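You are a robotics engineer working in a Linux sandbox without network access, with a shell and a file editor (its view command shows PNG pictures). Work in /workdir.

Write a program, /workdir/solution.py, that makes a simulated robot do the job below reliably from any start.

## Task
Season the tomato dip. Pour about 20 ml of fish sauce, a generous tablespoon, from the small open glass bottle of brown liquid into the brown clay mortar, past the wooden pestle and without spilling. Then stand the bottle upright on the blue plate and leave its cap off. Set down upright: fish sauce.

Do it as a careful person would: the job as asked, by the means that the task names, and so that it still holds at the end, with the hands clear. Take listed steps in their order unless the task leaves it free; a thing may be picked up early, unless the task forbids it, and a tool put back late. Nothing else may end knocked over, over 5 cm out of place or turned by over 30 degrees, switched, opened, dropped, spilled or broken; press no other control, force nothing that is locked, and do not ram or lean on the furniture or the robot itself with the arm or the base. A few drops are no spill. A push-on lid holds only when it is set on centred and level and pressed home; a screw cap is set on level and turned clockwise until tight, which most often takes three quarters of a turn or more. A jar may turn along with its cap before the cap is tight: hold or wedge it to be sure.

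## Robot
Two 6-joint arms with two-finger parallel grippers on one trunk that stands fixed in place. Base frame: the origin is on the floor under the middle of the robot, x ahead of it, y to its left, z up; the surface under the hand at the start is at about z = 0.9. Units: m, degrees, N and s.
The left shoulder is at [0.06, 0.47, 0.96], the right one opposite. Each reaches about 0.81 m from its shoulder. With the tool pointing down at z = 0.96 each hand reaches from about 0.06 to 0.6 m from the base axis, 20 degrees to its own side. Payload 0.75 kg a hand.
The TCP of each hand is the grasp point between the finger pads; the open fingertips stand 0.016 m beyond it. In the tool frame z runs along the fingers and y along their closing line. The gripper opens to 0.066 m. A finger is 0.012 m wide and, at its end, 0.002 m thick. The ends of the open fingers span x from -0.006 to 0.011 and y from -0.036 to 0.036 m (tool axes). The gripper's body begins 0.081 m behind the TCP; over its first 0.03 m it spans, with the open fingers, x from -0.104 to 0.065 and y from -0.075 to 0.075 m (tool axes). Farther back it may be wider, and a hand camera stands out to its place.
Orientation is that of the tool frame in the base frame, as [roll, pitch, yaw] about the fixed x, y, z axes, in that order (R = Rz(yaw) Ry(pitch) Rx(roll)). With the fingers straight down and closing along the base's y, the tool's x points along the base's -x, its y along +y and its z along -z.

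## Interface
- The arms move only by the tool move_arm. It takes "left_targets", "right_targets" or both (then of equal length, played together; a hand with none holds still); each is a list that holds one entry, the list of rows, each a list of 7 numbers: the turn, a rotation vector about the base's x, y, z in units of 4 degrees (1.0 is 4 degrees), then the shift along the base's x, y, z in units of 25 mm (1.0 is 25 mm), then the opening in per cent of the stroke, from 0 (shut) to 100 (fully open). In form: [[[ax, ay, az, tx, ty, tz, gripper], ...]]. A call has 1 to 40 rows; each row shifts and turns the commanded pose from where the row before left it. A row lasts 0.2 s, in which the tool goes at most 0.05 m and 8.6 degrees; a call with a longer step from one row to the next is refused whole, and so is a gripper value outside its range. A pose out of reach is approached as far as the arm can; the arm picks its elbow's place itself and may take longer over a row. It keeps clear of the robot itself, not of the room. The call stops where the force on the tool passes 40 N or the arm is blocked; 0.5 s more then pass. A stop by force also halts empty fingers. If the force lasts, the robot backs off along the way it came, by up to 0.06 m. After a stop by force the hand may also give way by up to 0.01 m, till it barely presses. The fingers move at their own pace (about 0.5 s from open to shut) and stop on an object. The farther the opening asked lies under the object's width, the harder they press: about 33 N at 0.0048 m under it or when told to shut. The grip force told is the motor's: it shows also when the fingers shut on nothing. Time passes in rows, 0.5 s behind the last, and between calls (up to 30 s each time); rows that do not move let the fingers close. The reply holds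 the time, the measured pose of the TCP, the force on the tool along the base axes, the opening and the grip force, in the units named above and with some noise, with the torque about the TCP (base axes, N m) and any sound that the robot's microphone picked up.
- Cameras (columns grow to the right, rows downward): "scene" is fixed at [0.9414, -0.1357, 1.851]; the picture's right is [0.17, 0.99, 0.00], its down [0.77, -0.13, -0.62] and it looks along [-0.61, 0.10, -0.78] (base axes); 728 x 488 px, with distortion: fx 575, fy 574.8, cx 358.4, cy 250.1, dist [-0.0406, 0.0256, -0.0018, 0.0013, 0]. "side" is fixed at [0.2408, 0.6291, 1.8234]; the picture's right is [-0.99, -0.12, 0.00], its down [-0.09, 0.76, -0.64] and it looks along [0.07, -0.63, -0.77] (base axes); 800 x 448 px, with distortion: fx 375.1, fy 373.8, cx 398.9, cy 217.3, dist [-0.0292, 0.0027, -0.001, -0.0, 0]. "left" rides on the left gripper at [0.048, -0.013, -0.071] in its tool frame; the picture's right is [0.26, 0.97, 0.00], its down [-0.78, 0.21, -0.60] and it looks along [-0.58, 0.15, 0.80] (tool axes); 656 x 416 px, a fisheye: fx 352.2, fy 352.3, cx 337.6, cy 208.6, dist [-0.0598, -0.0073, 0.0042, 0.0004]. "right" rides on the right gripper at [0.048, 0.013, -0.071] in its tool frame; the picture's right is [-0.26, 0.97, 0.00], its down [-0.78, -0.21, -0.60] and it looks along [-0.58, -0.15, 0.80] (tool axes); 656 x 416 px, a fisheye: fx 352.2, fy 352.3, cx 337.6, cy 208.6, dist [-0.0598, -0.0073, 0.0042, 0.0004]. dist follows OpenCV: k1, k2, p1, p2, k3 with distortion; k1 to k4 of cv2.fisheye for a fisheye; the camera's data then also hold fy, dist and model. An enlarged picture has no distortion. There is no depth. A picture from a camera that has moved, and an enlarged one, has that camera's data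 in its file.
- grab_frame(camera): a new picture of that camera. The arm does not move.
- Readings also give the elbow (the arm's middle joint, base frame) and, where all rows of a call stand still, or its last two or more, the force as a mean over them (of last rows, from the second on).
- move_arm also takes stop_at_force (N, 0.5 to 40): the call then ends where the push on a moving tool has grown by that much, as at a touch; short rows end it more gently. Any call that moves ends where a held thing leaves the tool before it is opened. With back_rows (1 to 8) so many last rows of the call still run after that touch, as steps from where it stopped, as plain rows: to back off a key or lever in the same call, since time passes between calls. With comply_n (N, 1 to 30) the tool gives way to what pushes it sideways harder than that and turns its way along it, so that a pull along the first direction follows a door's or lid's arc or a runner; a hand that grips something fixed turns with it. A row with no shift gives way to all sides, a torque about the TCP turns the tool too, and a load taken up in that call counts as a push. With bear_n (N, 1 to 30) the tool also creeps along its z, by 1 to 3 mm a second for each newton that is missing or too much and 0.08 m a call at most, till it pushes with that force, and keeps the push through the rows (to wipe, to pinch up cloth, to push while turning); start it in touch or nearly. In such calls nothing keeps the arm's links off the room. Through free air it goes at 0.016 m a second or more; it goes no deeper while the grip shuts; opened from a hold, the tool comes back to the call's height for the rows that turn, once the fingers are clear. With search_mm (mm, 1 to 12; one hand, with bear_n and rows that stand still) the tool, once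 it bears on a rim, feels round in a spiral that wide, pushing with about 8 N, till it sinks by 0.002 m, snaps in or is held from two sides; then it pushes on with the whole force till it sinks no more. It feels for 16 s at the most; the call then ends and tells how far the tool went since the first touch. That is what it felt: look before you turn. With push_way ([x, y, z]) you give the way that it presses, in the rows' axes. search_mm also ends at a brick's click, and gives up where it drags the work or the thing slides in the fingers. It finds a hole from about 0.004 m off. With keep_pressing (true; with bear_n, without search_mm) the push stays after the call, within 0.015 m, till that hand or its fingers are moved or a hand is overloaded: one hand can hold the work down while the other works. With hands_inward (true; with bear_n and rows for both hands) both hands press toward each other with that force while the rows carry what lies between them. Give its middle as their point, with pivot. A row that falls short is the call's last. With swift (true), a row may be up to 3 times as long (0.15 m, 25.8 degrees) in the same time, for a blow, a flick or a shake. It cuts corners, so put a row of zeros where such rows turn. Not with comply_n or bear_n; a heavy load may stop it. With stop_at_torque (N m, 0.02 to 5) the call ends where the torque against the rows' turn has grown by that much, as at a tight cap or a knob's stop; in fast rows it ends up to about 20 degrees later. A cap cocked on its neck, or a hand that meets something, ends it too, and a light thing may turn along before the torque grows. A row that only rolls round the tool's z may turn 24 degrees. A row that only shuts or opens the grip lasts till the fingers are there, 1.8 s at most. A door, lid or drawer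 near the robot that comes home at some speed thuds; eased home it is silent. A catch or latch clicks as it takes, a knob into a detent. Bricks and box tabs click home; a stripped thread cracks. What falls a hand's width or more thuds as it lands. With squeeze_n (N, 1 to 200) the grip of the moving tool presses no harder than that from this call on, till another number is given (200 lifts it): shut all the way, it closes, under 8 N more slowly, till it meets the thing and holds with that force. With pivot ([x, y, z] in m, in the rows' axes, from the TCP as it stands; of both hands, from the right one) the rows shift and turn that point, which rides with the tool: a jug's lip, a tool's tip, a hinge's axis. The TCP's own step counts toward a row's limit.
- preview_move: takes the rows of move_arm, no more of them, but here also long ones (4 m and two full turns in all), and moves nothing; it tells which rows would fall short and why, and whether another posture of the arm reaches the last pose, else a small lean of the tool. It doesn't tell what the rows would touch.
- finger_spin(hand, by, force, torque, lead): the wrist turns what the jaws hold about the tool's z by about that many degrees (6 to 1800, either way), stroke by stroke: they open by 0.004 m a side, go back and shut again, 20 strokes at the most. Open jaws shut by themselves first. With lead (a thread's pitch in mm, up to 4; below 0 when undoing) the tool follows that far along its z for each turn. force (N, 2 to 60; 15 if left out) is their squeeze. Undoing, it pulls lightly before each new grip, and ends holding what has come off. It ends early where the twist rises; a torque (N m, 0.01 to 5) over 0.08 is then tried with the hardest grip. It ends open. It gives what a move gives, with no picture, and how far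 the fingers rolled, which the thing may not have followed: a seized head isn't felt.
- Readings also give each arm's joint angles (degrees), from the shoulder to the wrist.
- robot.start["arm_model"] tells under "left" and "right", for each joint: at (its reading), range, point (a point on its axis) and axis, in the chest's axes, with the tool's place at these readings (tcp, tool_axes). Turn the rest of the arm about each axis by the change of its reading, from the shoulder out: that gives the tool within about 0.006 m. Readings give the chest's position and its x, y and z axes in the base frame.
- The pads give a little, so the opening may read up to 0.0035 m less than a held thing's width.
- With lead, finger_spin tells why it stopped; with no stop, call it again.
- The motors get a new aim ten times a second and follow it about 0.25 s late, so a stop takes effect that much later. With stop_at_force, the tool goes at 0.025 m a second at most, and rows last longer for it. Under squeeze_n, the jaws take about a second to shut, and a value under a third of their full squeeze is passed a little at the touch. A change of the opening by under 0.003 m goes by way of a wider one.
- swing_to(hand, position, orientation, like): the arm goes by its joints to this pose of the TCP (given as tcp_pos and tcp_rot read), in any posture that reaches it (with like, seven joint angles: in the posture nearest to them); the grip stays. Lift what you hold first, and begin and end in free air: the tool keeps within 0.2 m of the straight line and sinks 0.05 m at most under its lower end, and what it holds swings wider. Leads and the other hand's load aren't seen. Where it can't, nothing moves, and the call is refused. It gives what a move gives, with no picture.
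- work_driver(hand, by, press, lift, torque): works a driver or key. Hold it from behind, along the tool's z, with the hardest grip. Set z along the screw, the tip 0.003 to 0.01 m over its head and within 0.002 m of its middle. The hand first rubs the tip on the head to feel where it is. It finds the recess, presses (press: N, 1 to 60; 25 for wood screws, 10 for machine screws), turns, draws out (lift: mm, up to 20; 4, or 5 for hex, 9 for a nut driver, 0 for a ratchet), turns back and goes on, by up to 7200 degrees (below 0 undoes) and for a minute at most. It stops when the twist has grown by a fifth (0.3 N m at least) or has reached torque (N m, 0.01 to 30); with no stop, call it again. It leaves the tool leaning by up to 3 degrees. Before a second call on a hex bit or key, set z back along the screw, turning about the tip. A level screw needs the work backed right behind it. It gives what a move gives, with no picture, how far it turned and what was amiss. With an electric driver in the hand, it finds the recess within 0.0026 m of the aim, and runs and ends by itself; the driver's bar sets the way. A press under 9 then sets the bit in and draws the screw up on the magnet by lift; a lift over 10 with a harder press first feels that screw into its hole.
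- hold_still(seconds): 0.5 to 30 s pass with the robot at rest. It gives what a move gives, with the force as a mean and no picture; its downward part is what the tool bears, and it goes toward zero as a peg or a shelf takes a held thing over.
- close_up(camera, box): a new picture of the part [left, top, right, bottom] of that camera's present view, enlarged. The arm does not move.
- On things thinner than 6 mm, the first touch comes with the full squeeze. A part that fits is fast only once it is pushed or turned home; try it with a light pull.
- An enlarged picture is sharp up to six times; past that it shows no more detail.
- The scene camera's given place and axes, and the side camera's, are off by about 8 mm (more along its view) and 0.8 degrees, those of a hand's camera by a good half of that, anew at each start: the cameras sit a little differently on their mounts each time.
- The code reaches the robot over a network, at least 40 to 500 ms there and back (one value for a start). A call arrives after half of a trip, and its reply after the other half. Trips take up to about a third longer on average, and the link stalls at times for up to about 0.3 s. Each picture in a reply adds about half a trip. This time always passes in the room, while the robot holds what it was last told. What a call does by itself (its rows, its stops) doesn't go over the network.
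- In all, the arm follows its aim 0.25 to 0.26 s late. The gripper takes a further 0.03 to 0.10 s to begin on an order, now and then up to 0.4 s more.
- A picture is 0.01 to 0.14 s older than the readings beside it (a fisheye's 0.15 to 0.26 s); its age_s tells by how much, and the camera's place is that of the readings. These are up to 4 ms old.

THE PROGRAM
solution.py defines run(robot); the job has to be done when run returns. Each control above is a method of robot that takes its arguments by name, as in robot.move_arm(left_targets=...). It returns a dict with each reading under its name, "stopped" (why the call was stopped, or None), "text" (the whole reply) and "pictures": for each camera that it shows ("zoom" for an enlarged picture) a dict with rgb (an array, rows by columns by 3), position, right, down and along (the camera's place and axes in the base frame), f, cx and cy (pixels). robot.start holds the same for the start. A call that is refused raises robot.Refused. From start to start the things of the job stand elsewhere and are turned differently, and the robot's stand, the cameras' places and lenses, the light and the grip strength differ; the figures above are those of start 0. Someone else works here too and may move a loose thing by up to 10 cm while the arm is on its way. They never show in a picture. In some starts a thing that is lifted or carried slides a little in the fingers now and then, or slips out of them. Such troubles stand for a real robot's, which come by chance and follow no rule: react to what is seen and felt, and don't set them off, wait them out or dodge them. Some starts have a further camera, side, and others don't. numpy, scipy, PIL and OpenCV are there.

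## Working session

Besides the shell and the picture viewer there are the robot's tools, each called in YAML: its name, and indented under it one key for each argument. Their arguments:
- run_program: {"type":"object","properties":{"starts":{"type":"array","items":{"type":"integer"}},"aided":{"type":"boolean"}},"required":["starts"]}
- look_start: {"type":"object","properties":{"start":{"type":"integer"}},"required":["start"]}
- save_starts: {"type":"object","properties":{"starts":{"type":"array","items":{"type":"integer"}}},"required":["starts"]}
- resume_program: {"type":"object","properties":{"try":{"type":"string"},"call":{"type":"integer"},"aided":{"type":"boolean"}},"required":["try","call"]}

Start 0 reads:
time_s: 0.0
left_tcp_pos: [0.3006, 0.4703, 1.158]
left_tcp_rot: [180.0, -0.4, 179.9]
left_wrist_force: [-0.5, -0.5, -0.3]
left_moment: [0.03, -0.06, 0.02]
left_width: 0.0659
left_grasp_force: 0.1
left_joint angles: [-0.1, -19.2, 0.0, 90.8, 0.0, 108.9, -0.2]
left_elbow: [0.0185, 0.4705, 1.2625]
right_tcp_pos: [0.3009, -0.47, 1.1583]
right_tcp_rot: [-180.0, -0.3, 179.9]
right_wrist_force: [-0.2, 0.4, 0.4]
right_moment: [0.01, -0.03, -0.02]
right_width: 0.0659
right_grasp_force: 0.0
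right_joint angles: [0.1, -19.2, 0.0, 90.7, 0.0, 108.9, 0.1]
right_elbow: [0.0183, -0.4698, 1.2628]
chest position: [-0.0001, 0.0001, 0.9599]
chest axes: [[1.0, 0.0, 0.0], [0.0, 1.0, 0.0], [0.0, 0.0, 1.0]]
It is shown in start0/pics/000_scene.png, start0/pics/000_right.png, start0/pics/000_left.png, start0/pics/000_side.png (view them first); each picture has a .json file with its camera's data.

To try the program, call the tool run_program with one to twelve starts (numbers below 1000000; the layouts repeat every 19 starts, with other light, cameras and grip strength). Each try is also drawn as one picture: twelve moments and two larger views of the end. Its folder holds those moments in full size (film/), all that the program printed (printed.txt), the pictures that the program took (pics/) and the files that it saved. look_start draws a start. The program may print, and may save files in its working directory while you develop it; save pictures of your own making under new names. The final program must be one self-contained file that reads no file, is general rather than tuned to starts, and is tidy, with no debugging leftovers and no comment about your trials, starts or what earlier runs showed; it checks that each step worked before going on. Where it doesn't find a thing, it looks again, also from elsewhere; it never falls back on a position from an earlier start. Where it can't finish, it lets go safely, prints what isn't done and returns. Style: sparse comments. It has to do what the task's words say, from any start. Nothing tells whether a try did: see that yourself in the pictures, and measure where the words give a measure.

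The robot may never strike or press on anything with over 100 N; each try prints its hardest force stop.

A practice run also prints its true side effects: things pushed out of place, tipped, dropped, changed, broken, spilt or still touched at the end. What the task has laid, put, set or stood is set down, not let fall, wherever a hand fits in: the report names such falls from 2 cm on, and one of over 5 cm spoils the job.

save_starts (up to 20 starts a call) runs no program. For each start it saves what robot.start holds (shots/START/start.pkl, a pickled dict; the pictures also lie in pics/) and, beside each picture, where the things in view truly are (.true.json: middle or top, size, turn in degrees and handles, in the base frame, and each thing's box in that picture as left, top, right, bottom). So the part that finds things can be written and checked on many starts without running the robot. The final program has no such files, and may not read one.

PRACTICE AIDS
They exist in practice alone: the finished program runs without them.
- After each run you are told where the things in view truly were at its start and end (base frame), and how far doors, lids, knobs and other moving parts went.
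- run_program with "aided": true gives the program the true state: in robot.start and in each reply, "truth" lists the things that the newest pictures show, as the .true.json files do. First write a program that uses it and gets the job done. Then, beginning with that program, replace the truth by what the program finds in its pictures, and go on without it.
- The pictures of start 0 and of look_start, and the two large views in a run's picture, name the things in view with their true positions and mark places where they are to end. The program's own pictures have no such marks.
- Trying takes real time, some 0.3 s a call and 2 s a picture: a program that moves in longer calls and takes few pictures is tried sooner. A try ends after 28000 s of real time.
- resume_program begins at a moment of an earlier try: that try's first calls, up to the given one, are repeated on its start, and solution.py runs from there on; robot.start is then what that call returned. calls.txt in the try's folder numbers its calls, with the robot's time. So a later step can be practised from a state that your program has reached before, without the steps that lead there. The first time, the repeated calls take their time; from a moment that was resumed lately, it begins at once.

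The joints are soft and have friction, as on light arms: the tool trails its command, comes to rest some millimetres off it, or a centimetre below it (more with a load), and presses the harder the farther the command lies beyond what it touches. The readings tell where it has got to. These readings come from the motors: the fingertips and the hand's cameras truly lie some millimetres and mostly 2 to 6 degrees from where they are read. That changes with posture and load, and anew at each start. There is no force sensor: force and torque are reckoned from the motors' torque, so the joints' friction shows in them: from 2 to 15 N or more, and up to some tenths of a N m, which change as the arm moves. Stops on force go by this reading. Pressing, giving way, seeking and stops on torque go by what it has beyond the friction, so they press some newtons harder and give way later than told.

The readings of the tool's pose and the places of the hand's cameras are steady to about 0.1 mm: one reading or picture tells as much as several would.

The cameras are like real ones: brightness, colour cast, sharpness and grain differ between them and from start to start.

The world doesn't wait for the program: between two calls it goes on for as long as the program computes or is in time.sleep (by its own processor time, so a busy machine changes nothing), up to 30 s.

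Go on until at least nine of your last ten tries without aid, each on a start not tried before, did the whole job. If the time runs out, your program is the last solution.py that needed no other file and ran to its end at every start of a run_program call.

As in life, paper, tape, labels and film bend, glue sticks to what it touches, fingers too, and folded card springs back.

```bash
cd /workdir; ls -laR . | head -50; cat start0/pics/*.json; nproc; free -g; python3 -c "import sys,cv2,scipy,numpy;print(sys.version,cv2.__version__,scipy.__version__,numpy.__version__)"; pip list 2>/dev/null
```

```text
.:
total 16
drwxr-xr-x  4 agent agent 4096 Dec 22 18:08 .
drwxr-xr-x 22 root  root  4096 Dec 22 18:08 ..
drwxr-xr-x  2 agent agent 4096 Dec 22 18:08 pics
drwxr-xr-x  3 agent agent 4096 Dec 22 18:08 start0

./pics:
total 8
drwxr-xr-x 2 agent agent 4096 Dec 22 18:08 .
drwxr-xr-x 4 agent agent 4096 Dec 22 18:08 ..

./start0:
total 12
drwxr-xr-x 3 agent agent 4096 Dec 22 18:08 .
drwxr-xr-x 4 agent agent 4096 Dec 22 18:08 ..
drwxr-xr-x 2 agent agent 4096 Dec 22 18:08 pics

./start0/pics:
total 1576
drwxr-xr-x 2 agent agent   4096 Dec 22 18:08 .
drwxr-xr-x 3 agent agent   4096 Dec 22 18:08 ..
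-rw-r--r-- 1 agent agent    274 Jan  1  1970 000_left.json
-rw-r--r-- 1 agent agent 306134 Jan  1  1970 000_left.png
-rw-r--r-- 1 agent agent    278 Jan  1  1970 000_right.json
-rw-r--r-- 1 agent agent 323795 Jan  1  1970 000_right.png
-rw-r--r-- 1 agent agent    276 Jan  1  1970 000_scene.json
-rw-r--r-- 1 agent agent 476782 Jan  1  1970 000_scene.png
-rw-r--r-- 1 agent agent    275 Jan  1  1970 000_side.json
-rw-r--r-- 1 agent agent 472477 Jan  1  1970 000_side.png
{"position": [0.2519, 0.458, 1.2291], "right": [-0.2559, 0.9667, 0.0012], "down": [0.7798, 0.2057, 0.5914], "along": [0.5715, 0.1522, -0.8064], "f": 352.2, "cx": 337.6, "cy": 208.6, "fy": 352.3, "dist": [-0.0598, -0.0073, 0.0042, 0.0004], "model": "fisheye", "age_s": 0.193}{"position": [0.2537, -0.4564, 1.2299], "right": [0.2563, 0.9666, -0.0011], "down": [0.7789, -0.2058, 0.5925], "along": [0.5724, -0.1527, -0.8055], "f": 352.2, "cx": 337.6, "cy": 208.6, "fy": 352.3, "dist": [-0.0598, -0.0073, 0.0042, 0.0004], "model": "fisheye", "age_s": 0.179}{"position": [0.9414, -0.1357, 1.851], "right": [0.1681, 0.9858, 0.0], "down": [0.7732, -0.1319, -0.6203], "along": [-0.6115, 0.1043, -0.7843], "f": 575.0, "cx": 358.4, "cy": 250.1, "fy": 574.8, "dist": [-0.0406, 0.0256, -0.0018, 0.0013, 0], "model": "radial", "age_s": 0.076}{"position": [0.2408, 0.6291, 1.8234], "right": [-0.9932, -0.1161, 0.0], "down": [-0.0893, 0.7643, -0.6387], "along": [0.0741, -0.6343, -0.7695], "f": 375.1, "cx": 398.9, "cy": 217.3, "fy": 373.8, "dist": [-0.0292, 0.0027, -0.001, -0.0, 0], "model": "radial", "age_s": 0.039}2
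               total        used        free      shared  buff/cache   available
Mem:               3           0           3           0           0           3
Swap:              0           0           0
3.13.15 (main, Aug  5 2026, 12:25:43) [GCC 15.3.0] 4.12.0 1.16.1 2.3.5
```

View /workdir/start0/pics/000_scene.png

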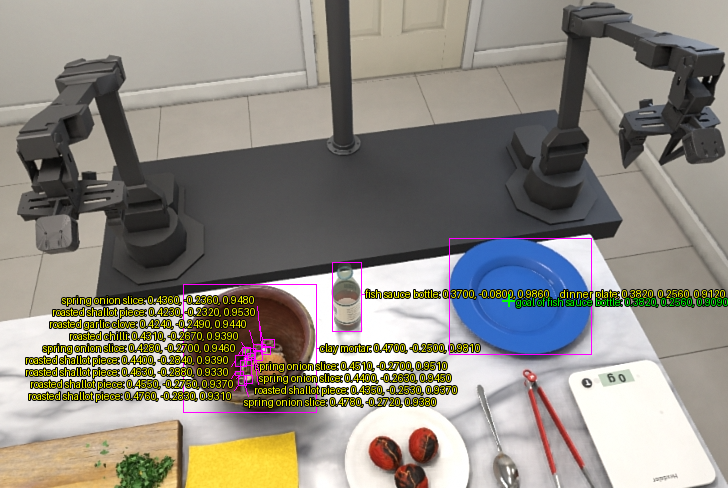

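View /workdir/start0/pics/000_right.png

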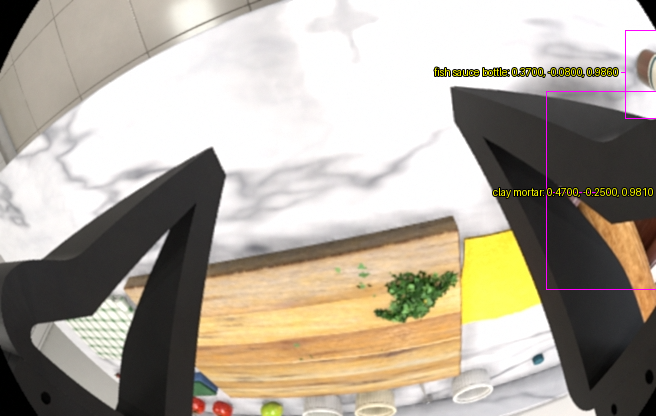

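View /workdir/start0/pics/000_left.png

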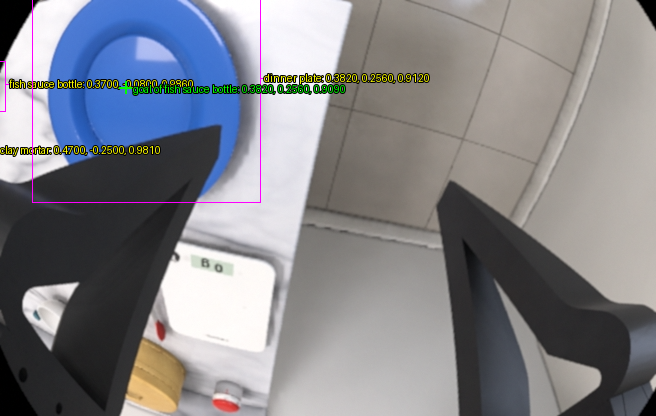

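View /workdir/start0/pics/000_side.png

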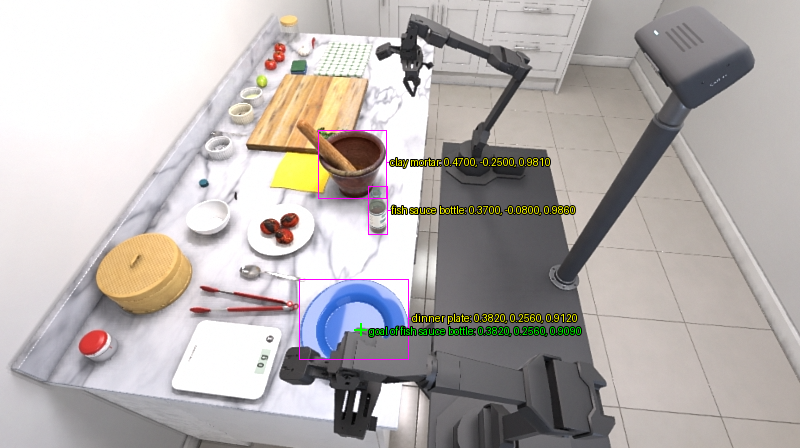

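save_starts:
  starts: [0,1,2,3,4,5,6,7,8,9,10,11,12,13,14,15,16,17,18]

```text
shots/0: start.pkl, pics/000_scene.true.json, pics/000_right.true.json, pics/000_left.true.json, pics/000_side.true.json
shots/1: start.pkl, pics/000_scene.true.json, pics/000_right.true.json, pics/000_left.true.json, pics/000_side.true.json
shots/2: start.pkl, pics/000_scene.true.json, pics/000_right.true.json, pics/000_left.true.json, pics/000_side.true.json
shots/3: start.pkl, pics/000_scene.true.json, pics/000_right.true.json, pics/000_left.true.json, pics/000_side.true.json
shots/4: start.pkl, pics/000_scene.true.json, pics/000_right.true.json, pics/000_left.true.json, pics/000_side.true.json
shots/5: start.pkl, pics/000_scene.true.json, pics/000_right.true.json, pics/000_left.true.json, pics/000_side.true.json
shots/6: start.pkl, pics/000_scene.true.json, pics/000_right.true.json, pics/000_left.true.json, pics/000_side.true.json
shots/7: start.pkl, pics/000_scene.true.json, pics/000_right.true.json, pics/000_left.true.json, pics/000_side.true.json
shots/8: start.pkl, pics/000_scene.true.json, pics/000_right.true.json, pics/000_left.true.json, pics/000_side.true.json
shots/9: start.pkl, pics/000_scene.true.json, pics/000_right.true.json, pics/000_left.true.json, pics/000_side.true.json
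shots/10: start.pkl, pics/000_scene.true.json, pics/000_right.true.json, pics/000_left.true.json, pics/000_side.true.json
shots/11: start.pkl, pics/000_scene.true.json, pics/000_right.true.json, pics/000_left.true.json, pics/000_side.true.json
shots/12: start.pkl, pics/000_scene.true.json, pics/000_right.true.json, pics/000_left.true.json, pics/000_side.true.json
shots/13: start.pkl, pics/000_scene.true.json, pics/000_right.true.json, pics/000_left.true.json, pics/000_side.true.json
shots/14: start.pkl, pics/000_scene.true.json, pics/000_right.true.json, pics/000_left.true.json, pics/000_side.true.json
shots/15: start.pkl, pics/000_scene.true.json, pics/000_right.true.json, pics/000_left.true.json, pics/000_side.true.json
shots/16: start.pkl, pics/000_scene.true.json, pics/000_right.true.json, pics/000_left.true.json, pics/000_side.true.json
shots/17: start.pkl, pics/000_scene.true.json, pics/000_right.true.json, pics/000_left.true.json, pics/000_side.true.json
shots/18: start.pkl, pics/000_scene.true.json, pics/000_right.true.json, pics/000_left.true.json, pics/000_side.true.json
```

```bash
cd /workdir; ls -la shots/0 shots/0/pics; cat shots/0/pics/000_scene.true.json | head -c 5000; echo; python3 -c "
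import pickle
s=pickle.load(open('shots/0/start.pkl','rb'))
for k,v in s.items():
    if k=='pictures':
        for c,p in v.items(): print(c,{a:(b if a!='rgb' else b.shape) for a,b in p.items()})
    else: print(k,repr(v))
"
```

```text
shots/0:
total 3708
drwxr-xr-x  3 agent agent    4096 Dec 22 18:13 .
drwxr-xr-x 21 agent agent    4096 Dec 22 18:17 ..
drwxr-xr-x  2 agent agent    4096 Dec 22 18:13 pics
-rw-r--r--  1 agent agent 3783799 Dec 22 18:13 start.pkl

shots/0/pics:
total 1600
drwxr-xr-x 2 agent agent   4096 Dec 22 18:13 .
drwxr-xr-x 3 agent agent   4096 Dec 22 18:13 ..
-rw-r--r-- 1 agent agent    274 Jan  1  1970 000_left.json
-rw-r--r-- 1 agent agent 311931 Jan  1  1970 000_left.png
-rw-r--r-- 1 agent agent   2542 Jan  1  1970 000_left.true.json
-rw-r--r-- 1 agent agent    278 Jan  1  1970 000_right.json
-rw-r--r-- 1 agent agent 336289 Jan  1  1970 000_right.png
-rw-r--r-- 1 agent agent   2515 Jan  1  1970 000_right.true.json
-rw-r--r-- 1 agent agent    276 Jan  1  1970 000_scene.json
-rw-r--r-- 1 agent agent 460051 Jan  1  1970 000_scene.png
-rw-r--r-- 1 agent agent   2923 Jan  1  1970 000_scene.true.json
-rw-r--r-- 1 agent agent    275 Jan  1  1970 000_side.json
-rw-r--r-- 1 agent agent 479143 Jan  1  1970 000_side.png
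-rw-r--r-- 1 agent agent   2546 Jan  1  1970 000_side.true.json
{"time_s": 0.0, "things": [{"name": "fish sauce bottle", "centre": [0.37, -0.08, 0.986], "size": [0.052, 0.052, 0.173], "yaw": -115.0, "tilt": 0, "foot_top_z": [0.9, 1.073], "box": [332, 262, 361, 331]}, {"name": "clay mortar", "centre": [0.47, -0.25, 0.981], "size": [0.212, 0.212, 0.162], "yaw": -90.0, "tilt": 0, "foot_top_z": [0.9, 1.062], "box": [183, 284, 316, 412]}, {"name": "dinner plate", "centre": [0.382, 0.256, 0.912], "size": [0.27, 0.266, 0.025], "yaw": -174.0, "tilt": 0, "foot_top_z": [0.9, 0.925], "box": [449, 238, 591, 354]}, {"name": "spring onion slice", "centre": [0.428, -0.27, 0.946], "size": [0.013, 0.013, 0.009], "yaw": -126.0, "tilt": 18, "foot_top_z": [0.939, 0.953], "box": [242, 347, 250, 355]}, {"name": "roasted shallot piece", "centre": [0.44, -0.284, 0.939], "size": [0.029, 0.011, 0.007], "yaw": -49.0, "tilt": 53, "foot_top_z": [0.929, 0.949], "box": [235, 355, 246, 366]}, {"name": "spring onion slice", "centre": [0.451, -0.27, 0.951], "size": [0.014, 0.015, 0.01], "yaw": 153.0, "tilt": 95, "foot_top_z": [0.941, 0.96], "box": [244, 357, 251, 365]}, {"name": "roasted chilli", "centre": [0.431, -0.267, 0.939], "size": [0.026, 0.011, 0.008], "yaw": -50.0, "tilt": 7, "foot_top_z": [0.934, 0.945], "box": [245, 348, 255, 357]}, {"name": "spring onion slice", "centre": [0.44, -0.263, 0.945], "size": [0.012, 0.012, 0.008], "yaw": -137.0, "tilt": 31, "foot_top_z": [0.937, 0.953], "box": [247, 353, 255, 359]}, {"name": "roasted garlic clove", "centre": [0.424, -0.249, 0.944], "size": [0.02, 0.013, 0.01], "yaw": -108.0, "tilt": 20, "foot_top_z": [0.936, 0.952], "box": [253, 344, 265, 351]}, {"name": "roasted shallot piece", "centre": [0.463, -0.288, 0.933], "size": [0.018, 0.006, 0.004], "yaw":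 -101.0, "tilt": 34, "foot_top_z": [0.926, 0.94], "box": [235, 371, 243, 375]}, {"name": "roasted shallot piece", "centre": [0.455, -0.275, 0.937], "size": [0.031, 0.022, 0.012], "yaw": -6.0, "tilt": 18, "foot_top_z": [0.926, 0.947], "box": [240, 360, 251, 375]}, {"name": "roasted shallot piece", "centre": [0.423, -0.232, 0.953], "size": [0.024, 0.015, 0.009], "yaw": -108.0, "tilt": 25, "foot_top_z": [0.943, 0.962], "box": [262, 339, 274, 347]}, {"name": "roasted shallot piece", "centre": [0.435, -0.253, 0.937], "size": [0.022, 0.017, 0.009], "yaw": -31.0, "tilt": 18, "foot_top_z": [0.93, 0.945], "box": [254, 350, 262, 360]}, {"name": "spring onion slice", "centre": [0.436, -0.236, 0.948], "size": [0.014, 0.013, 0.011], "yaw": -168.0, "tilt": 68, "foot_top_z": [0.939, 0.958], "box": [261, 346, 270, 354]}, {"name": "roasted shallot piece", "centre": [0.476, -0.283, 0.931], "size": [0.019, 0.013, 0.006], "yaw": -16.0, "tilt": 16, "foot_top_z": [0.925, 0.936], "box": [238, 375, 246, 385]}, {"name": "spring onion slice", "centre": [0.478, -0.272, 0.938], "size": [0.014, 0.013, 0.009], "yaw": -105.0, "tilt": 10, "foot_top_z": [0.931, 0.944], "box": [244, 375, 252, 383]}]}
stopped None
text 'time_s: 0.0\nleft_tcp_pos: [0.3006, 0.4703, 1.158]\nleft_tcp_rot: [180.0, -0.4, 179.9]\nleft_wrist_force: [-0.5, -0.5, -0.3]\nleft_moment: [0.03, -0.06, 0.02]\nleft_width: 0.0659\nleft_grasp_force: 0.1\nleft_joint angles: [-0.1, -19.2, 0.0, 90.8, 0.0, 108.9, -0.2]\nleft_elbow: [0.0185, 0.4705, 1.2625]\nright_tcp_pos: [0.3009, -0.47, 1.1583]\nright_tcp_rot: [-180.0, -0.3, 179.9]\nright_wrist_force: [-0.2, 0.4, 0.4]\nright_moment: [0.01, -0.03, -0.02]\nright_width: 0.0659\nright_grasp_force: 0.0\nright_joint angles: [0.1, -19.2, 0.0, 90.7, 0.0, 108.9, 0.1]\nright_elbow: [0.0183, -0.4698, 1.2628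]\nchest position: [-0.0001, 0.0001, 0.9599]\nchest axes: [[1.0, 0.0, 0.0], [0.0, 1.0, 0.0], [0.0, 0.0, 1.0]]'
time_s 0.0
left_tcp_pos [0.3006, 0.4703, 1.158]
left_tcp_rot [180.0, -0.4, 179.9]
left_wrist_force [-0.5, -0.5, -0.3]
left_moment [0.03, -0.06, 0.02]
left_width 0.0659
left_grasp_force 0.1
left_joint angles [-0.1, -19.2, 0.0, 90.8, 0.0, 108.9, -0.2]
left_elbow [0.0185, 0.4705, 1.2625]
right_tcp_pos [0.3009, -0.47, 1.1583]
right_tcp_rot [-180.0, -0.3, 179.9]
right_wrist_force [-0.2, 0.4, 0.4]
right_moment [0.01, -0.03, -0.02]
right_width 0.0659
right_grasp_force 0.0
right_joint angles [0.1, -19.2, 0.0, 90.7, 0.0, 108.9, 0.1]
right_elbow [0.0183, -0.4698, 1.2628]
chest position [-0.0001, 0.0001, 0.9599]
chest axes [[1.0, 0.0, 0.0], [0.0, 1.0, 0.0], [0.0, 0.0, 1.0]]
scene {'position': array([ 0.9414, -0.1357,  1.851 ]), 'right': array([0.1681, 0.9858, 0.    ]), 'down': array([ 0.7732, -0.1319, -0.6203]), 'along': array([-0.6115,  0.1043, -0.7843]), 'f': 575.0, 'cx': 358.4, 'cy': 250.1, 'fy': 574.8, 'dist': array([-0.0406,  0.0256, -0.0018,  0.0013,  0.    ]), 'model': 'radial', 'age_s': 0.076, 'rgb': (488, 728, 3)}
right {'position': array([ 0.2537, -0.4564,  1.2299]), 'right': array([ 0.2563,  0.9666, -0.0011]), 'down': array([ 0.7789, -0.2058,  0.5925]), 'along': array([ 0.5724, -0.1527, -0.8055]), 'f': 352.2, 'cx': 337.6, 'cy': 208.6, 'fy': 352.3, 'dist': array([-0.0598, -0.0073,  0.0042,  0.0004]), 'model': 'fisheye', 'age_s': 0.179, 'rgb': (416, 656, 3)}
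left {'position': array([0.2519, 0.458 , 1.2291]), 'right': array([-0.2559,  0.9667,  0.0012]), 'down': array([0.7798, 0.2057, 0.5914]), 'along': array([ 0.5715,  0.1522, -0.8064]), 'f': 352.2, 'cx': 337.6, 'cy': 208.6, 'fy': 352.3, 'dist': array([-0.0598, -0.0073,  0.0042,  0.0004]), 'model': 'fisheye', 'age_s': 0.193, 'rgb': (416, 656, 3)}
side {'position': array([0.2408, 0.6291, 1.8234]), 'right': array([-0.9932, -0.1161,  0.    ]), 'down': array([-0.0893,  0.7643, -0.6387]), 'along': array([ 0.0741, -0.6343, -0.7695]), 'f': 375.1, 'cx': 398.9, 'cy': 217.3, 'fy': 373.8, 'dist': array([-0.0292,  0.0027, -0.001 , -0.    ,  0.    ]), 'model': 'radial', 'age_s': 0.039, 'rgb': (448, 800, 3)}
arm_model {'left': {'at': [-0.12, -19.2, 0.0, 90.77, 0.04, 108.89, -0.2], 'range': [[-175.0, 175.0], [-104.0, 70.0], [0.0, 0.0], [2.0, 178.0], [-175.0, 175.0], [-105.0, 126.0], [-175.0, 175.0]], 'point': [[0.06, 0.47, -0.048], [0.06, 0.47, 0.0], [0.06, 0.47, 0.0], [0.0176, 0.4699, 0.3029], [0.2073, 0.4703, 0.3661], [0.3022, 0.4705, 0.3977], [0.3014, 0.4704, 0.293]], 'axis': [[0.0, 0.0, -1.0], [-0.0021, 1.0, 0.0], [0.0, 0.0, 0.0], [-0.0021, 1.0, 0.0], [-0.9487, -0.002, -0.3161], [-0.0018, 1.0, -0.0007], [0.0081, 0.0008, 1.0]], 'slides': [False, False, False, False, False, False, False], 'tcp': [0.3007, 0.4703, 0.198], 'tool_axes': [[-1.0, 0.0009, 0.0073], [0.0009, 1.0, -0.0008], [-0.0073, -0.0008, -1.0]]}, 'right': {'at': [0.07, -19.19, 0.0, 90.7, 0.01, 108.87, 0.1], 'range': [[-175.0, 175.0], [-104.0, 70.0], [0.0, 0.0], [2.0, 178.0], [-175.0, 175.0], [-105.0, 126.0], [-175.0, 175.0]], 'point': [[0.06, -0.47, -0.0481], [0.06, -0.47, 0.0], [0.06, -0.47, 0.0], [0.0176, -0.4701, 0.3029], [0.2073, -0.4698, 0.3663], [0.3022, -0.4697, 0.398], [0.3015, -0.4697, 0.2933]], 'axis': [[0.0, 0.0, 1.0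], [-0.0013, 1.0, 0.0], [0.0, 0.0, 0.0], [-0.0013, 1.0, 0.0], [0.9484, 0.0012, 0.3171], [-0.0013, 1.0, 0.0002], [-0.0068, 0.0002, -1.0]], 'slides': [False, False, False, False, False, False, False], 'tcp': [0.3009, -0.4697, 0.1983], 'tool_axes': [[-1.0, 0.0011, 0.006], [0.0011, 1.0, 0.0002], [-0.006, 0.0002, -1.0]]}}
```

```bash
cd /workdir; python3 -c "
import pickle,json,os
import numpy as np
from PIL import Image
for i in range(19):
    s=pickle.load(open(f'shots/{i}/start.pkl','rb'))
    t={}
    for c in s['pictures']:
        for th in json.load(open(f'shots/{i}/pics/000_{c}.true.json'))['things']:
            t[th['name']]=th
    print(i,list(s['pictures']),s['pictures']['scene']['position'],s['pictures']['scene']['f'],s['pictures']['scene']['rgb'].shape,s['chest position'],s['left_tcp_pos'],s['right_tcp_pos'])
    for n,th in t.items():
        if 'onion' in n or 'roasted' in n: continue
        print('    ',n,th['centre'],th['size'],th['yaw'],th['foot_top_z'])
for k in range(4):
    im=Image.new('RGB',(728*2,488*3))
    for j in range(6):
        i=k*6+j
        if i>18: break
        im.paste(Image.open(f'shots/{i}/pics/000_scene.png'),(728*(j%2),488*(j//2)))
    im.save(f'pics/m{k}.png')
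"
```

```text
0 ['scene', 'right', 'left', 'side'] [ 0.9414 -0.1357  1.851 ] 575.0 (488, 728, 3) [-0.0001, 0.0001, 0.9599] [0.3006, 0.4703, 1.158] [0.3009, -0.47, 1.1583]
     fish sauce bottle [0.37, -0.08, 0.986] [0.052, 0.052, 0.173] -115.0 [0.9, 1.073]
     clay mortar [0.47, -0.25, 0.981] [0.212, 0.212, 0.162] -90.0 [0.9, 1.062]
     dinner plate [0.382, 0.256, 0.912] [0.27, 0.266, 0.025] -174.0 [0.9, 0.925]
1 ['scene', 'right', 'left', 'side'] [ 0.1978 -0.5223  1.8894] 631.7 (488, 728, 3) [0.0, -0.0001, 0.9602] [0.3003, 0.4705, 1.158] [0.3002, -0.4702, 1.1584]
     fish sauce bottle [0.512, -0.01, 0.986] [0.052, 0.052, 0.173] -101.0 [0.9, 1.073]
     clay mortar [0.52, -0.2, 0.981] [0.212, 0.212, 0.162] -90.0 [0.9, 1.062]
     dinner plate [0.428, 0.234, 0.912] [0.27, 0.266, 0.025] -3.0 [0.9, 0.925]
2 ['scene', 'right', 'left', 'side'] [0.9709 0.8871 1.8077] 631.7 (488, 728, 3) [0.0, -0.0001, 0.96] [0.3009, 0.4705, 1.1584] [0.3006, -0.47, 1.1582]
     fish sauce bottle [0.458, -0.098, 0.986] [0.052, 0.052, 0.173] 71.0 [0.9, 1.073]
     clay mortar [0.47, -0.25, 0.981] [0.212, 0.212, 0.162] -90.0 [0.9, 1.062]
     dinner plate [0.372, 0.132, 0.912] [0.27, 0.266, 0.025] 88.0 [0.9, 0.925]
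     wooden pestle [0.529, -0.223, 1.058] [0.054, 0.054, 0.299] -168.0 [0.913, 1.203]Traceback (most recent call last):
  File "<string>", line 14, in <module>
    print('    ',n,th['centre'],th['size'],th['yaw'],th['foot_top_z'])
                                ~~^^^^^^^^
KeyError: 'size'
```

```bash
cd /workdir; python3 -c "
import pickle,json,os
import numpy as np
from PIL import Image
for i in range(19):
    s=pickle.load(open(f'shots/{i}/start.pkl','rb'))
    t={}
    for c in s['pictures']:
        for th in json.load(open(f'shots/{i}/pics/000_{c}.true.json'))['things']:
            t[th['name']]=th
    print(i,list(s['pictures']),s['pictures']['scene']['position'],s['pictures']['scene']['f'],s['pictures']['scene']['rgb'].shape,s['chest position'],s['left_tcp_pos'],s['right_tcp_pos'])
    for n,th in t.items():
        if 'onion' in n or 'roasted' in n: continue
        print('    ',{k:v for k,v in th.items() if k!='box'})
for k in range(4):
    im=Image.new('RGB',(728*2,488*3))
    for j in range(6):
        i=k*6+j
        if i>18: break
        im.paste(Image.open(f'shots/{i}/pics/000_scene.png'),(728*(j%2),488*(j//2)))
    im.save(f'pics/m{k}.png')
" | sed "s/'//g"
```

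```text
0 [scene, right, left, side] [ 0.9414 -0.1357  1.851 ] 575.0 (488, 728, 3) [-0.0001, 0.0001, 0.9599] [0.3006, 0.4703, 1.158] [0.3009, -0.47, 1.1583]
     {name: fish sauce bottle, centre: [0.37, -0.08, 0.986], size: [0.052, 0.052, 0.173], yaw: -115.0, tilt: 0, foot_top_z: [0.9, 1.073]}
     {name: clay mortar, centre: [0.47, -0.25, 0.981], size: [0.212, 0.212, 0.162], yaw: -90.0, tilt: 0, foot_top_z: [0.9, 1.062]}
     {name: dinner plate, centre: [0.382, 0.256, 0.912], size: [0.27, 0.266, 0.025], yaw: -174.0, tilt: 0, foot_top_z: [0.9, 0.925]}
1 [scene, right, left, side] [ 0.1978 -0.5223  1.8894] 631.7 (488, 728, 3) [0.0, -0.0001, 0.9602] [0.3003, 0.4705, 1.158] [0.3002, -0.4702, 1.1584]
     {name: fish sauce bottle, centre: [0.512, -0.01, 0.986], size: [0.052, 0.052, 0.173], yaw: -101.0, tilt: 0, foot_top_z: [0.9, 1.073]}
     {name: clay mortar, centre: [0.52, -0.2, 0.981], size: [0.212, 0.212, 0.162], yaw: -90.0, tilt: 0, foot_top_z: [0.9, 1.062]}
     {name: dinner plate, centre: [0.428, 0.234, 0.912], size: [0.27, 0.266, 0.025], yaw: -3.0, tilt: 0, foot_top_z: [0.9, 0.925]}
2 [scene, right, left, side] [0.9709 0.8871 1.8077] 631.7 (488, 728, 3) [0.0, -0.0001, 0.96] [0.3009, 0.4705, 1.1584] [0.3006, -0.47, 1.1582]
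     {name: fish sauce bottle, centre: [0.458, -0.098, 0.986], size: [0.052, 0.052, 0.173], yaw: 71.0, tilt: 0, foot_top_z: [0.9, 1.073]}
     {name: clay mortar, centre: [0.47, -0.25, 0.981], size: [0.212, 0.212, 0.162], yaw: -90.0, tilt: 0, foot_top_z: [0.9, 1.062]}
     {name: dinner plate, centre: [0.372, 0.132, 0.912], size: [0.27, 0.266, 0.025], yaw: 88.0, tilt: 0, foot_top_z: [0.9, 0.925]}
     {name: wooden pestle, centre: [0.529, -0.223, 1.058], size: [0.054, 0.054, 0.299], yaw: -168.0, tilt: 28, foot_top_z: [0.913, 1.203]}
     {name: kitchen scale tare button, centre: [0.584, 0.31, 0.919], handles: [[0.584, 0.31, 0.921]], moves: slides, axis: [0.0, 0.0, -1.0], now: -0.0, shut_open: [0.0, 0.002]}
     {name: top drawer, centre: [0.497, -0.45, 0.779], handles: [[0.252, -0.45, 0.797]], moves: slides, axis: [-1.0, 0.0, 0.0], now: 0.0, shut_open: [0.0, 0.475]}
3 [scene, right, left, side] [0.8601 0.8475 1.9431] 631.7 (488, 728, 3) [-0.0003, -0.0, 0.9599] [0.3004, 0.47, 1.158] [0.3007, -0.4698, 1.158]
     {name: fish sauce bottle, centre: [0.404, -0.055, 0.986], size: [0.052, 0.052, 0.173], yaw: -98.0, tilt: 0, foot_top_z: [0.9, 1.073]}
     {name: clay mortar, centre: [0.47, -0.25, 0.981], size: [0.212, 0.212, 0.162], yaw: -90.0, tilt: 0, foot_top_z: [0.9, 1.062]}
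     {name: dinner plate, centre: [0.364, 0.166, 0.912], size: [0.27, 0.266, 0.025], yaw: -98.0, tilt: 0, foot_top_z: [0.9, 0.925]}
     {name: wooden pestle, centre: [0.529, -0.223, 1.058], size: [0.054, 0.054, 0.299], yaw: -168.0, tilt: 28, foot_top_z: [0.913, 1.203]}
4 [scene, right, left, side] [-0.0167 -0.4224  1.8683] 631.7 (488, 728, 3) [0.0, -0.0002, 0.9599] [0.3007, 0.4703, 1.1578] [0.3008, -0.4696, 1.1582]
     {name: fish sauce bottle, centre: [0.539, 0.009, 0.986], size: [0.052, 0.052, 0.173], yaw: -6.0, tilt: 0, foot_top_z: [0.9, 1.073]}
     {name: clay mortar, centre: [0.52, -0.2, 0.981], size: [0.212, 0.212, 0.162], yaw: -90.0, tilt: 0, foot_top_z: [0.9, 1.062]}
     {name: dinner plate, centre: [0.407, 0.242, 0.912], size: [0.27, 0.266, 0.025], yaw: -172.0, tilt: 0, foot_top_z: [0.9, 0.925]}
     {name: wooden pestle, centre: [0.579, -0.173, 1.058], size: [0.054, 0.054, 0.299], yaw: -168.0, tilt: 28, foot_top_z: [0.913, 1.203]}
     {name: kitchen scale tare button, centre: [0.634, 0.36, 0.919], handles: [[0.634, 0.36, 0.921]], moves: slides, axis: [0.0, 0.0, -1.0], now: -0.0, shut_open: [0.0, 0.002]}
5 [scene, right, left, side] [ 0.8947 -0.5939  1.676 ] 600.7 (488, 728, 3) [0.0001, 0.0001, 0.9601] [0.3004, 0.4697, 1.1578] [0.3004, -0.4702, 1.1587]
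     {name: fish sauce bottle, centre: [0.456, -0.039, 0.986], size: [0.052, 0.052, 0.173], yaw: 22.0, tilt: 0, foot_top_z: [0.9, 1.073]}
     {name: clay mortar, centre: [0.52, -0.2, 0.981], size: [0.212, 0.212, 0.162], yaw: -90.0, tilt: 0, foot_top_z: [0.9, 1.062]}
     {name: dinner plate, centre: [0.432, 0.224, 0.912], size: [0.27, 0.266, 0.025], yaw: -174.0, tilt: 0, foot_top_z: [0.9, 0.925]}
6 [scene, right, left, side] [ 0.8864 -0.7869  2.0763] 631.7 (488, 728, 3) [0.0001, -0.0001, 0.9598] [0.3002, 0.47, 1.1574] [0.3004, -0.4697, 1.1586]
     {name: fish sauce bottle, centre: [0.46, 0.129, 0.986], size: [0.052, 0.052, 0.173], yaw: 72.0, tilt: 0, foot_top_z: [0.9, 1.073]}
     {name: clay mortar, centre: [0.47, -0.05, 0.981], size: [0.212, 0.212, 0.162], yaw: -90.0, tilt: 0, foot_top_z: [0.9, 1.062]}
     {name: dinner plate, centre: [0.41, 0.32, 0.912], size: [0.27, 0.266, 0.025], yaw: -90.0, tilt: 0, foot_top_z: [0.9, 0.925]}
     {name: kitchen scale tare button, centre: [0.584, 0.51, 0.919], handles: [[0.584, 0.51, 0.921]], moves: slides, axis: [0.0, 0.0, -1.0], now: -0.0, shut_open: [0.0, 0.002]}
7 [scene, right, left, side] [ 0.9763 -0.5962  2.1589] 631.7 (488, 728, 3) [-0.0001, 0.0001, 0.96] [0.3006, 0.4696, 1.1578] [0.3011, -0.4702, 1.1583]
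     {name: fish sauce bottle, centre: [0.48, 0.112, 0.986], size: [0.052, 0.052, 0.173], yaw: 104.0, tilt: 0, foot_top_z: [0.9, 1.073]}
     {name: clay mortar, centre: [0.47, -0.05, 0.981], size: [0.212, 0.212, 0.162], yaw: -90.0, tilt: 0, foot_top_z: [0.9, 1.062]}
     {name: dinner plate, centre: [0.41, 0.32, 0.912], size: [0.27, 0.266, 0.025], yaw: -90.0, tilt: 0, foot_top_z: [0.9, 0.925]}
     {name: kitchen scale tare button, centre: [0.584, 0.51, 0.919], handles: [[0.584, 0.51, 0.921]], moves: slides, axis: [0.0, 0.0, -1.0], now: -0.0, shut_open: [0.0, 0.002]}
8 [scene, right, left, side] [ 0.8014 -0.3672  1.9445] 631.7 (488, 728, 3) [0.0001, -0.0, 0.96] [0.3001, 0.4702, 1.1578] [0.3005, -0.4698, 1.1583]
     {name: fish sauce bottle, centre: [0.436, 0.123, 0.986], size: [0.052, 0.052, 0.173], yaw: 170.0, tilt: 0, foot_top_z: [0.9, 1.073]}
     {name: clay mortar, centre: [0.47, -0.05, 0.981], size: [0.212, 0.212, 0.162], yaw: -90.0, tilt: 0, foot_top_z: [0.9, 1.062]}
     {name: dinner plate, centre: [0.41, 0.32, 0.912], size: [0.27, 0.266, 0.025], yaw: -90.0, tilt: 0, foot_top_z: [0.9, 0.925]}
     {name: kitchen scale tare button, centre: [0.584, 0.51, 0.919], handles: [[0.584, 0.51, 0.921]], moves: slides, axis: [0.0, 0.0, -1.0], now: -0.0, shut_open: [0.0, 0.002]}
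     {name: tongs, centre: [0.686, 0.435, 0.915], size: [0.269, 0.045, 0.03], yaw: 2.0, tilt: 0, foot_top_z: [0.9, 0.93], handles: [[0.654, 0.419, 0.915]]}
9 [scene, right, left, side] [0.9682 0.1855 1.7986] 566.7 (488, 728, 3) [-0.0001, 0.0, 0.9602] [0.3002, 0.4696, 1.1583] [0.3004, -0.4702, 1.1586]
     {name: fish sauce bottle, centre: [0.43, -0.082, 0.986], size: [0.052, 0.052, 0.173], yaw: -22.0, tilt: 0, foot_top_z: [0.9, 1.073]}
     {name: clay mortar, centre: [0.47, -0.25, 0.981], size: [0.212, 0.212, 0.162], yaw: -90.0, tilt: 0, foot_top_z: [0.9, 1.062]}
     {name: dinner plate, centre: [0.358, 0.195, 0.912], size: [0.27, 0.266, 0.025], yaw: 7.0, tilt: 0, foot_top_z: [0.9, 0.925]}
     {name: wooden pestle, centre: [0.529, -0.223, 1.058], size: [0.054, 0.054, 0.299], yaw: -168.0, tilt: 28, foot_top_z: [0.913, 1.203]}
     {name: kitchen scale tare button, centre: [0.584, 0.31, 0.919], handles: [[0.584, 0.31, 0.921]], moves: slides, axis: [0.0, 0.0, -1.0], now: -0.0, shut_open: [0.0, 0.002]}
     {name: top drawer, centre: [0.497, -0.45, 0.779], handles: [[0.252, -0.45, 0.797]], moves: slides, axis: [-1.0, 0.0, 0.0], now: 0.0, shut_open: [0.0, 0.475]}
10 [scene, right, left, side] [-0.2958  0.555   1.6747] 526.0 (488, 728, 3) [0.0, -0.0, 0.9599] [0.3008, 0.4695, 1.1589] [0.3007, -0.4701, 1.1581]
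     {name: fish sauce bottle, centre: [0.468, 0.118, 0.986], size: [0.052, 0.052, 0.173], yaw: -58.0, tilt: 0, foot_top_z: [0.9, 1.073]}
     {name: clay mortar, centre: [0.47, -0.05, 0.981], size: [0.212, 0.212, 0.162], yaw: -90.0, tilt: 0, foot_top_z: [0.9, 1.062]}
     {name: dinner plate, centre: [0.363, 0.332, 0.912], size: [0.27, 0.266, 0.025], yaw: -9.0, tilt: 0, foot_top_z: [0.9, 0.925]}
     {name: kitchen scale tare button, centre: [0.584, 0.51, 0.919], handles: [[0.584, 0.51, 0.921]], moves: slides, axis: [0.0, 0.0, -1.0], now: -0.0, shut_open: [0.0, 0.002]}
11 [scene, right, left, side] [0.9343 0.6644 2.0608] 631.7 (488, 728, 3) [-0.0001, 0.0001, 0.9598] [0.3, 0.47, 1.1578] [0.3009, -0.4701, 1.1585]
     {name: fish sauce bottle, centre: [0.434, -0.093, 0.986], size: [0.052, 0.052, 0.173], yaw: -60.0, tilt: 0, foot_top_z: [0.9, 1.073]}
     {name: clay mortar, centre: [0.47, -0.25, 0.981], size: [0.212, 0.212, 0.162], yaw: -90.0, tilt: 0, foot_top_z: [0.9, 1.062]}
     {name: dinner plate, centre: [0.361, 0.16, 0.912], size: [0.27, 0.266, 0.025], yaw: 8.0, tilt: 0, foot_top_z: [0.9, 0.925]}
     {name: wooden pestle, centre: [0.529, -0.223, 1.058], size: [0.054, 0.054, 0.299], yaw: -168.0, tilt: 28, foot_top_z: [0.913, 1.203]}
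     {name: kitchen scale tare button, centre: [0.584, 0.31, 0.919], handles: [[0.584, 0.31, 0.921]], moves: slides, axis: [0.0, 0.0, -1.0], now: -0.0, shut_open: [0.0, 0.002]}
     {name: top drawer, centre: [0.497, -0.45, 0.779], handles: [[0.252, -0.45, 0.797]], moves: slides, axis: [-1.0, 0.0, 0.0], now: 0.0, shut_open: [0.0, 0.475]}
12 [scene, right, left, side] [ 0.937  -0.5532  1.6697] 548.6 (488, 728, 3) [-0.0002, 0.0, 0.96] [0.3003, 0.4705, 1.1579] [0.3005, -0.4702, 1.1583]
     {name: fish sauce bottle, centre: [0.479, -0.13, 0.986], size: [0.052, 0.052, 0.173], yaw: -9.0, tilt: 0, foot_top_z: [0.9, 1.073]}
     {name: clay mortar, centre: [0.52, -0.3, 0.981], size: [0.212, 0.212, 0.162], yaw: -90.0, tilt: 0, foot_top_z: [0.9, 1.062]}
     {name: dinner plate, centre: [0.43, 0.092, 0.912], size: [0.27, 0.266, 0.025], yaw: -3.0, tilt: 0, foot_top_z: [0.9, 0.925]}
13 [scene, right, left, side] [0.8977 0.357  1.7976] 631.7 (488, 728, 3) [-0.0, 0.0, 0.9601] [0.3004, 0.4703, 1.158] [0.3008, -0.4695, 1.1584]
     {name: fish sauce bottle, centre: [0.367, -0.131, 0.986], size: [0.052, 0.052, 0.173], yaw: -42.0, tilt: 0, foot_top_z: [0.9, 1.073]}
     {name: clay mortar, centre: [0.47, -0.3, 0.981], size: [0.212, 0.212, 0.162], yaw: -90.0, tilt: 0, foot_top_z: [0.9, 1.062]}
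     {name: dinner plate, centre: [0.358, 0.117, 0.912], size: [0.27, 0.266, 0.025], yaw: 177.0, tilt: 0, foot_top_z: [0.9, 0.925]}
     {name: wooden pestle, centre: [0.529, -0.273, 1.058], size: [0.054, 0.054, 0.299], yaw: -168.0, tilt: 28, foot_top_z: [0.913, 1.203]}
     {name: kitchen scale tare button, centre: [0.584, 0.26, 0.919], handles: [[0.584, 0.26, 0.921]], moves: slides, axis: [0.0, 0.0, -1.0], now: -0.0, shut_open: [0.0, 0.002]}
     {name: top drawer, centre: [0.497, -0.5, 0.779], handles: [[0.252, -0.5, 0.797]], moves: slides, axis: [-1.0, 0.0, 0.0], now: 0.0, shut_open: [0.0, 0.475]}
14 [scene, right, left, side] [0.0714 0.615  1.7704] 404.7 (488, 728, 3) [0.0001, 0.0002, 0.9602] [0.3004, 0.4698, 1.1579] [0.3003, -0.4705, 1.158]
     {name: fish sauce bottle, centre: [0.473, -0.122, 0.986], size: [0.052, 0.052, 0.173], yaw: 100.0, tilt: 0, foot_top_z: [0.9, 1.073]}
     {name: clay mortar, centre: [0.47, -0.3, 0.981], size: [0.212, 0.212, 0.162], yaw: -90.0, tilt: 0, foot_top_z: [0.9, 1.062]}
     {name: dinner plate, centre: [0.41, 0.07, 0.912], size: [0.27, 0.266, 0.025], yaw: -90.0, tilt: 0, foot_top_z: [0.9, 0.925]}
     {name: wooden pestle, centre: [0.529, -0.273, 1.058], size: [0.054, 0.054, 0.299], yaw: -168.0, tilt: 28, foot_top_z: [0.913, 1.203]}
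     {name: kitchen scale tare button, centre: [0.584, 0.26, 0.919], handles: [[0.584, 0.26, 0.921]], moves: slides, axis: [0.0, 0.0, -1.0], now: -0.0, shut_open: [0.0, 0.002]}
     {name: top drawer, centre: [0.497, -0.5, 0.779], handles: [[0.252, -0.5, 0.797]], moves: slides, axis: [-1.0, 0.0, 0.0], now: 0.0, shut_open: [0.0, 0.475]}
15 [scene, right, left, side] [ 0.0154 -0.5507  1.8002] 595.7 (488, 728, 3) [0.0001, -0.0001, 0.9599] [0.3006, 0.4706, 1.1577] [0.3006, -0.4704, 1.158]
     {name: fish sauce bottle, centre: [0.461, -0.076, 0.986], size: [0.052, 0.052, 0.173], yaw: 98.0, tilt: 0, foot_top_z: [0.9, 1.073]}
     {name: clay mortar, centre: [0.47, -0.25, 0.981], size: [0.212, 0.212, 0.162], yaw: -90.0, tilt: 0, foot_top_z: [0.9, 1.062]}
     {name: dinner plate, centre: [0.41, 0.12, 0.912], size: [0.27, 0.266, 0.025], yaw: -90.0, tilt: 0, foot_top_z: [0.9, 0.925]}
     {name: wooden pestle, centre: [0.529, -0.223, 1.058], size: [0.054, 0.054, 0.299], yaw: -168.0, tilt: 28, foot_top_z: [0.913, 1.203]}
     {name: kitchen scale tare button, centre: [0.584, 0.31, 0.919], handles: [[0.584, 0.31, 0.921]], moves: slides, axis: [0.0, 0.0, -1.0], now: -0.0, shut_open: [0.0, 0.002]}
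     {name: top drawer, centre: [0.497, -0.45, 0.779], handles: [[0.252, -0.45, 0.797]], moves: slides, axis: [-1.0, 0.0, 0.0], now: 0.0, shut_open: [0.0, 0.475]}
16 [scene, right, left, side] [0.797  0.5516 1.7282] 595.4 (488, 728, 3) [-0.0002, -0.0001, 0.96] [0.3005, 0.4703, 1.158] [0.3003, -0.4701, 1.1586]
     {name: fish sauce bottle, centre: [0.45, -0.091, 0.986], size: [0.052, 0.052, 0.173], yaw: -126.0, tilt: 0, foot_top_z: [0.9, 1.073]}
     {name: clay mortar, centre: [0.47, -0.25, 0.981], size: [0.212, 0.212, 0.162], yaw: -90.0, tilt: 0, foot_top_z: [0.9, 1.062]}
     {name: dinner plate, centre: [0.366, 0.171, 0.912], size: [0.27, 0.266, 0.025], yaw: -172.0, tilt: 0, foot_top_z: [0.9, 0.925]}
17 [scene, right, left, side] [0.8908 0.6252 1.6301] 601.5 (488, 728, 3) [0.0001, 0.0, 0.96] [0.3006, 0.4697, 1.1584] [0.3007, -0.4696, 1.1585]
     {name: fish sauce bottle, centre: [0.422, -0.069, 0.986], size: [0.052, 0.052, 0.173], yaw: 64.0, tilt: 0, foot_top_z: [0.9, 1.073]}
     {name: clay mortar, centre: [0.52, -0.25, 0.981], size: [0.212, 0.212, 0.162], yaw: -90.0, tilt: 0, foot_top_z: [0.9, 1.062]}
     {name: dinner plate, centre: [0.46, 0.12, 0.912], size: [0.27, 0.266, 0.025], yaw: -90.0, tilt: 0, foot_top_z: [0.9, 0.925]}
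     {name: wooden pestle, centre: [0.579, -0.223, 1.058], size: [0.054, 0.054, 0.299], yaw: -168.0, tilt: 28, foot_top_z: [0.913, 1.203]}
     {name: kitchen scale tare button, centre: [0.634, 0.31, 0.919], handles: [[0.634, 0.31, 0.921]], moves: slides, axis: [0.0, 0.0, -1.0], now: -0.0, shut_open: [0.0, 0.002]}
18 [scene, right, left, side] [ 0.5939 -0.6281  1.8042] 511.3 (488, 728, 3) [-0.0, -0.0001, 0.9601] [0.3005, 0.4702, 1.1575] [0.3003, -0.4701, 1.1584]
     {name: fish sauce bottle, centre: [0.457, -0.078, 0.986], size: [0.052, 0.052, 0.173], yaw: 158.0, tilt: 0, foot_top_z: [0.9, 1.073]}
     {name: clay mortar, centre: [0.52, -0.25, 0.981], size: [0.212, 0.212, 0.162], yaw: -90.0, tilt: 0, foot_top_z: [0.9, 1.062]}
     {name: dinner plate, centre: [0.414, 0.135, 0.912], size: [0.27, 0.266, 0.025], yaw: -91.0, tilt: 0, foot_top_z: [0.9, 0.925]}
```

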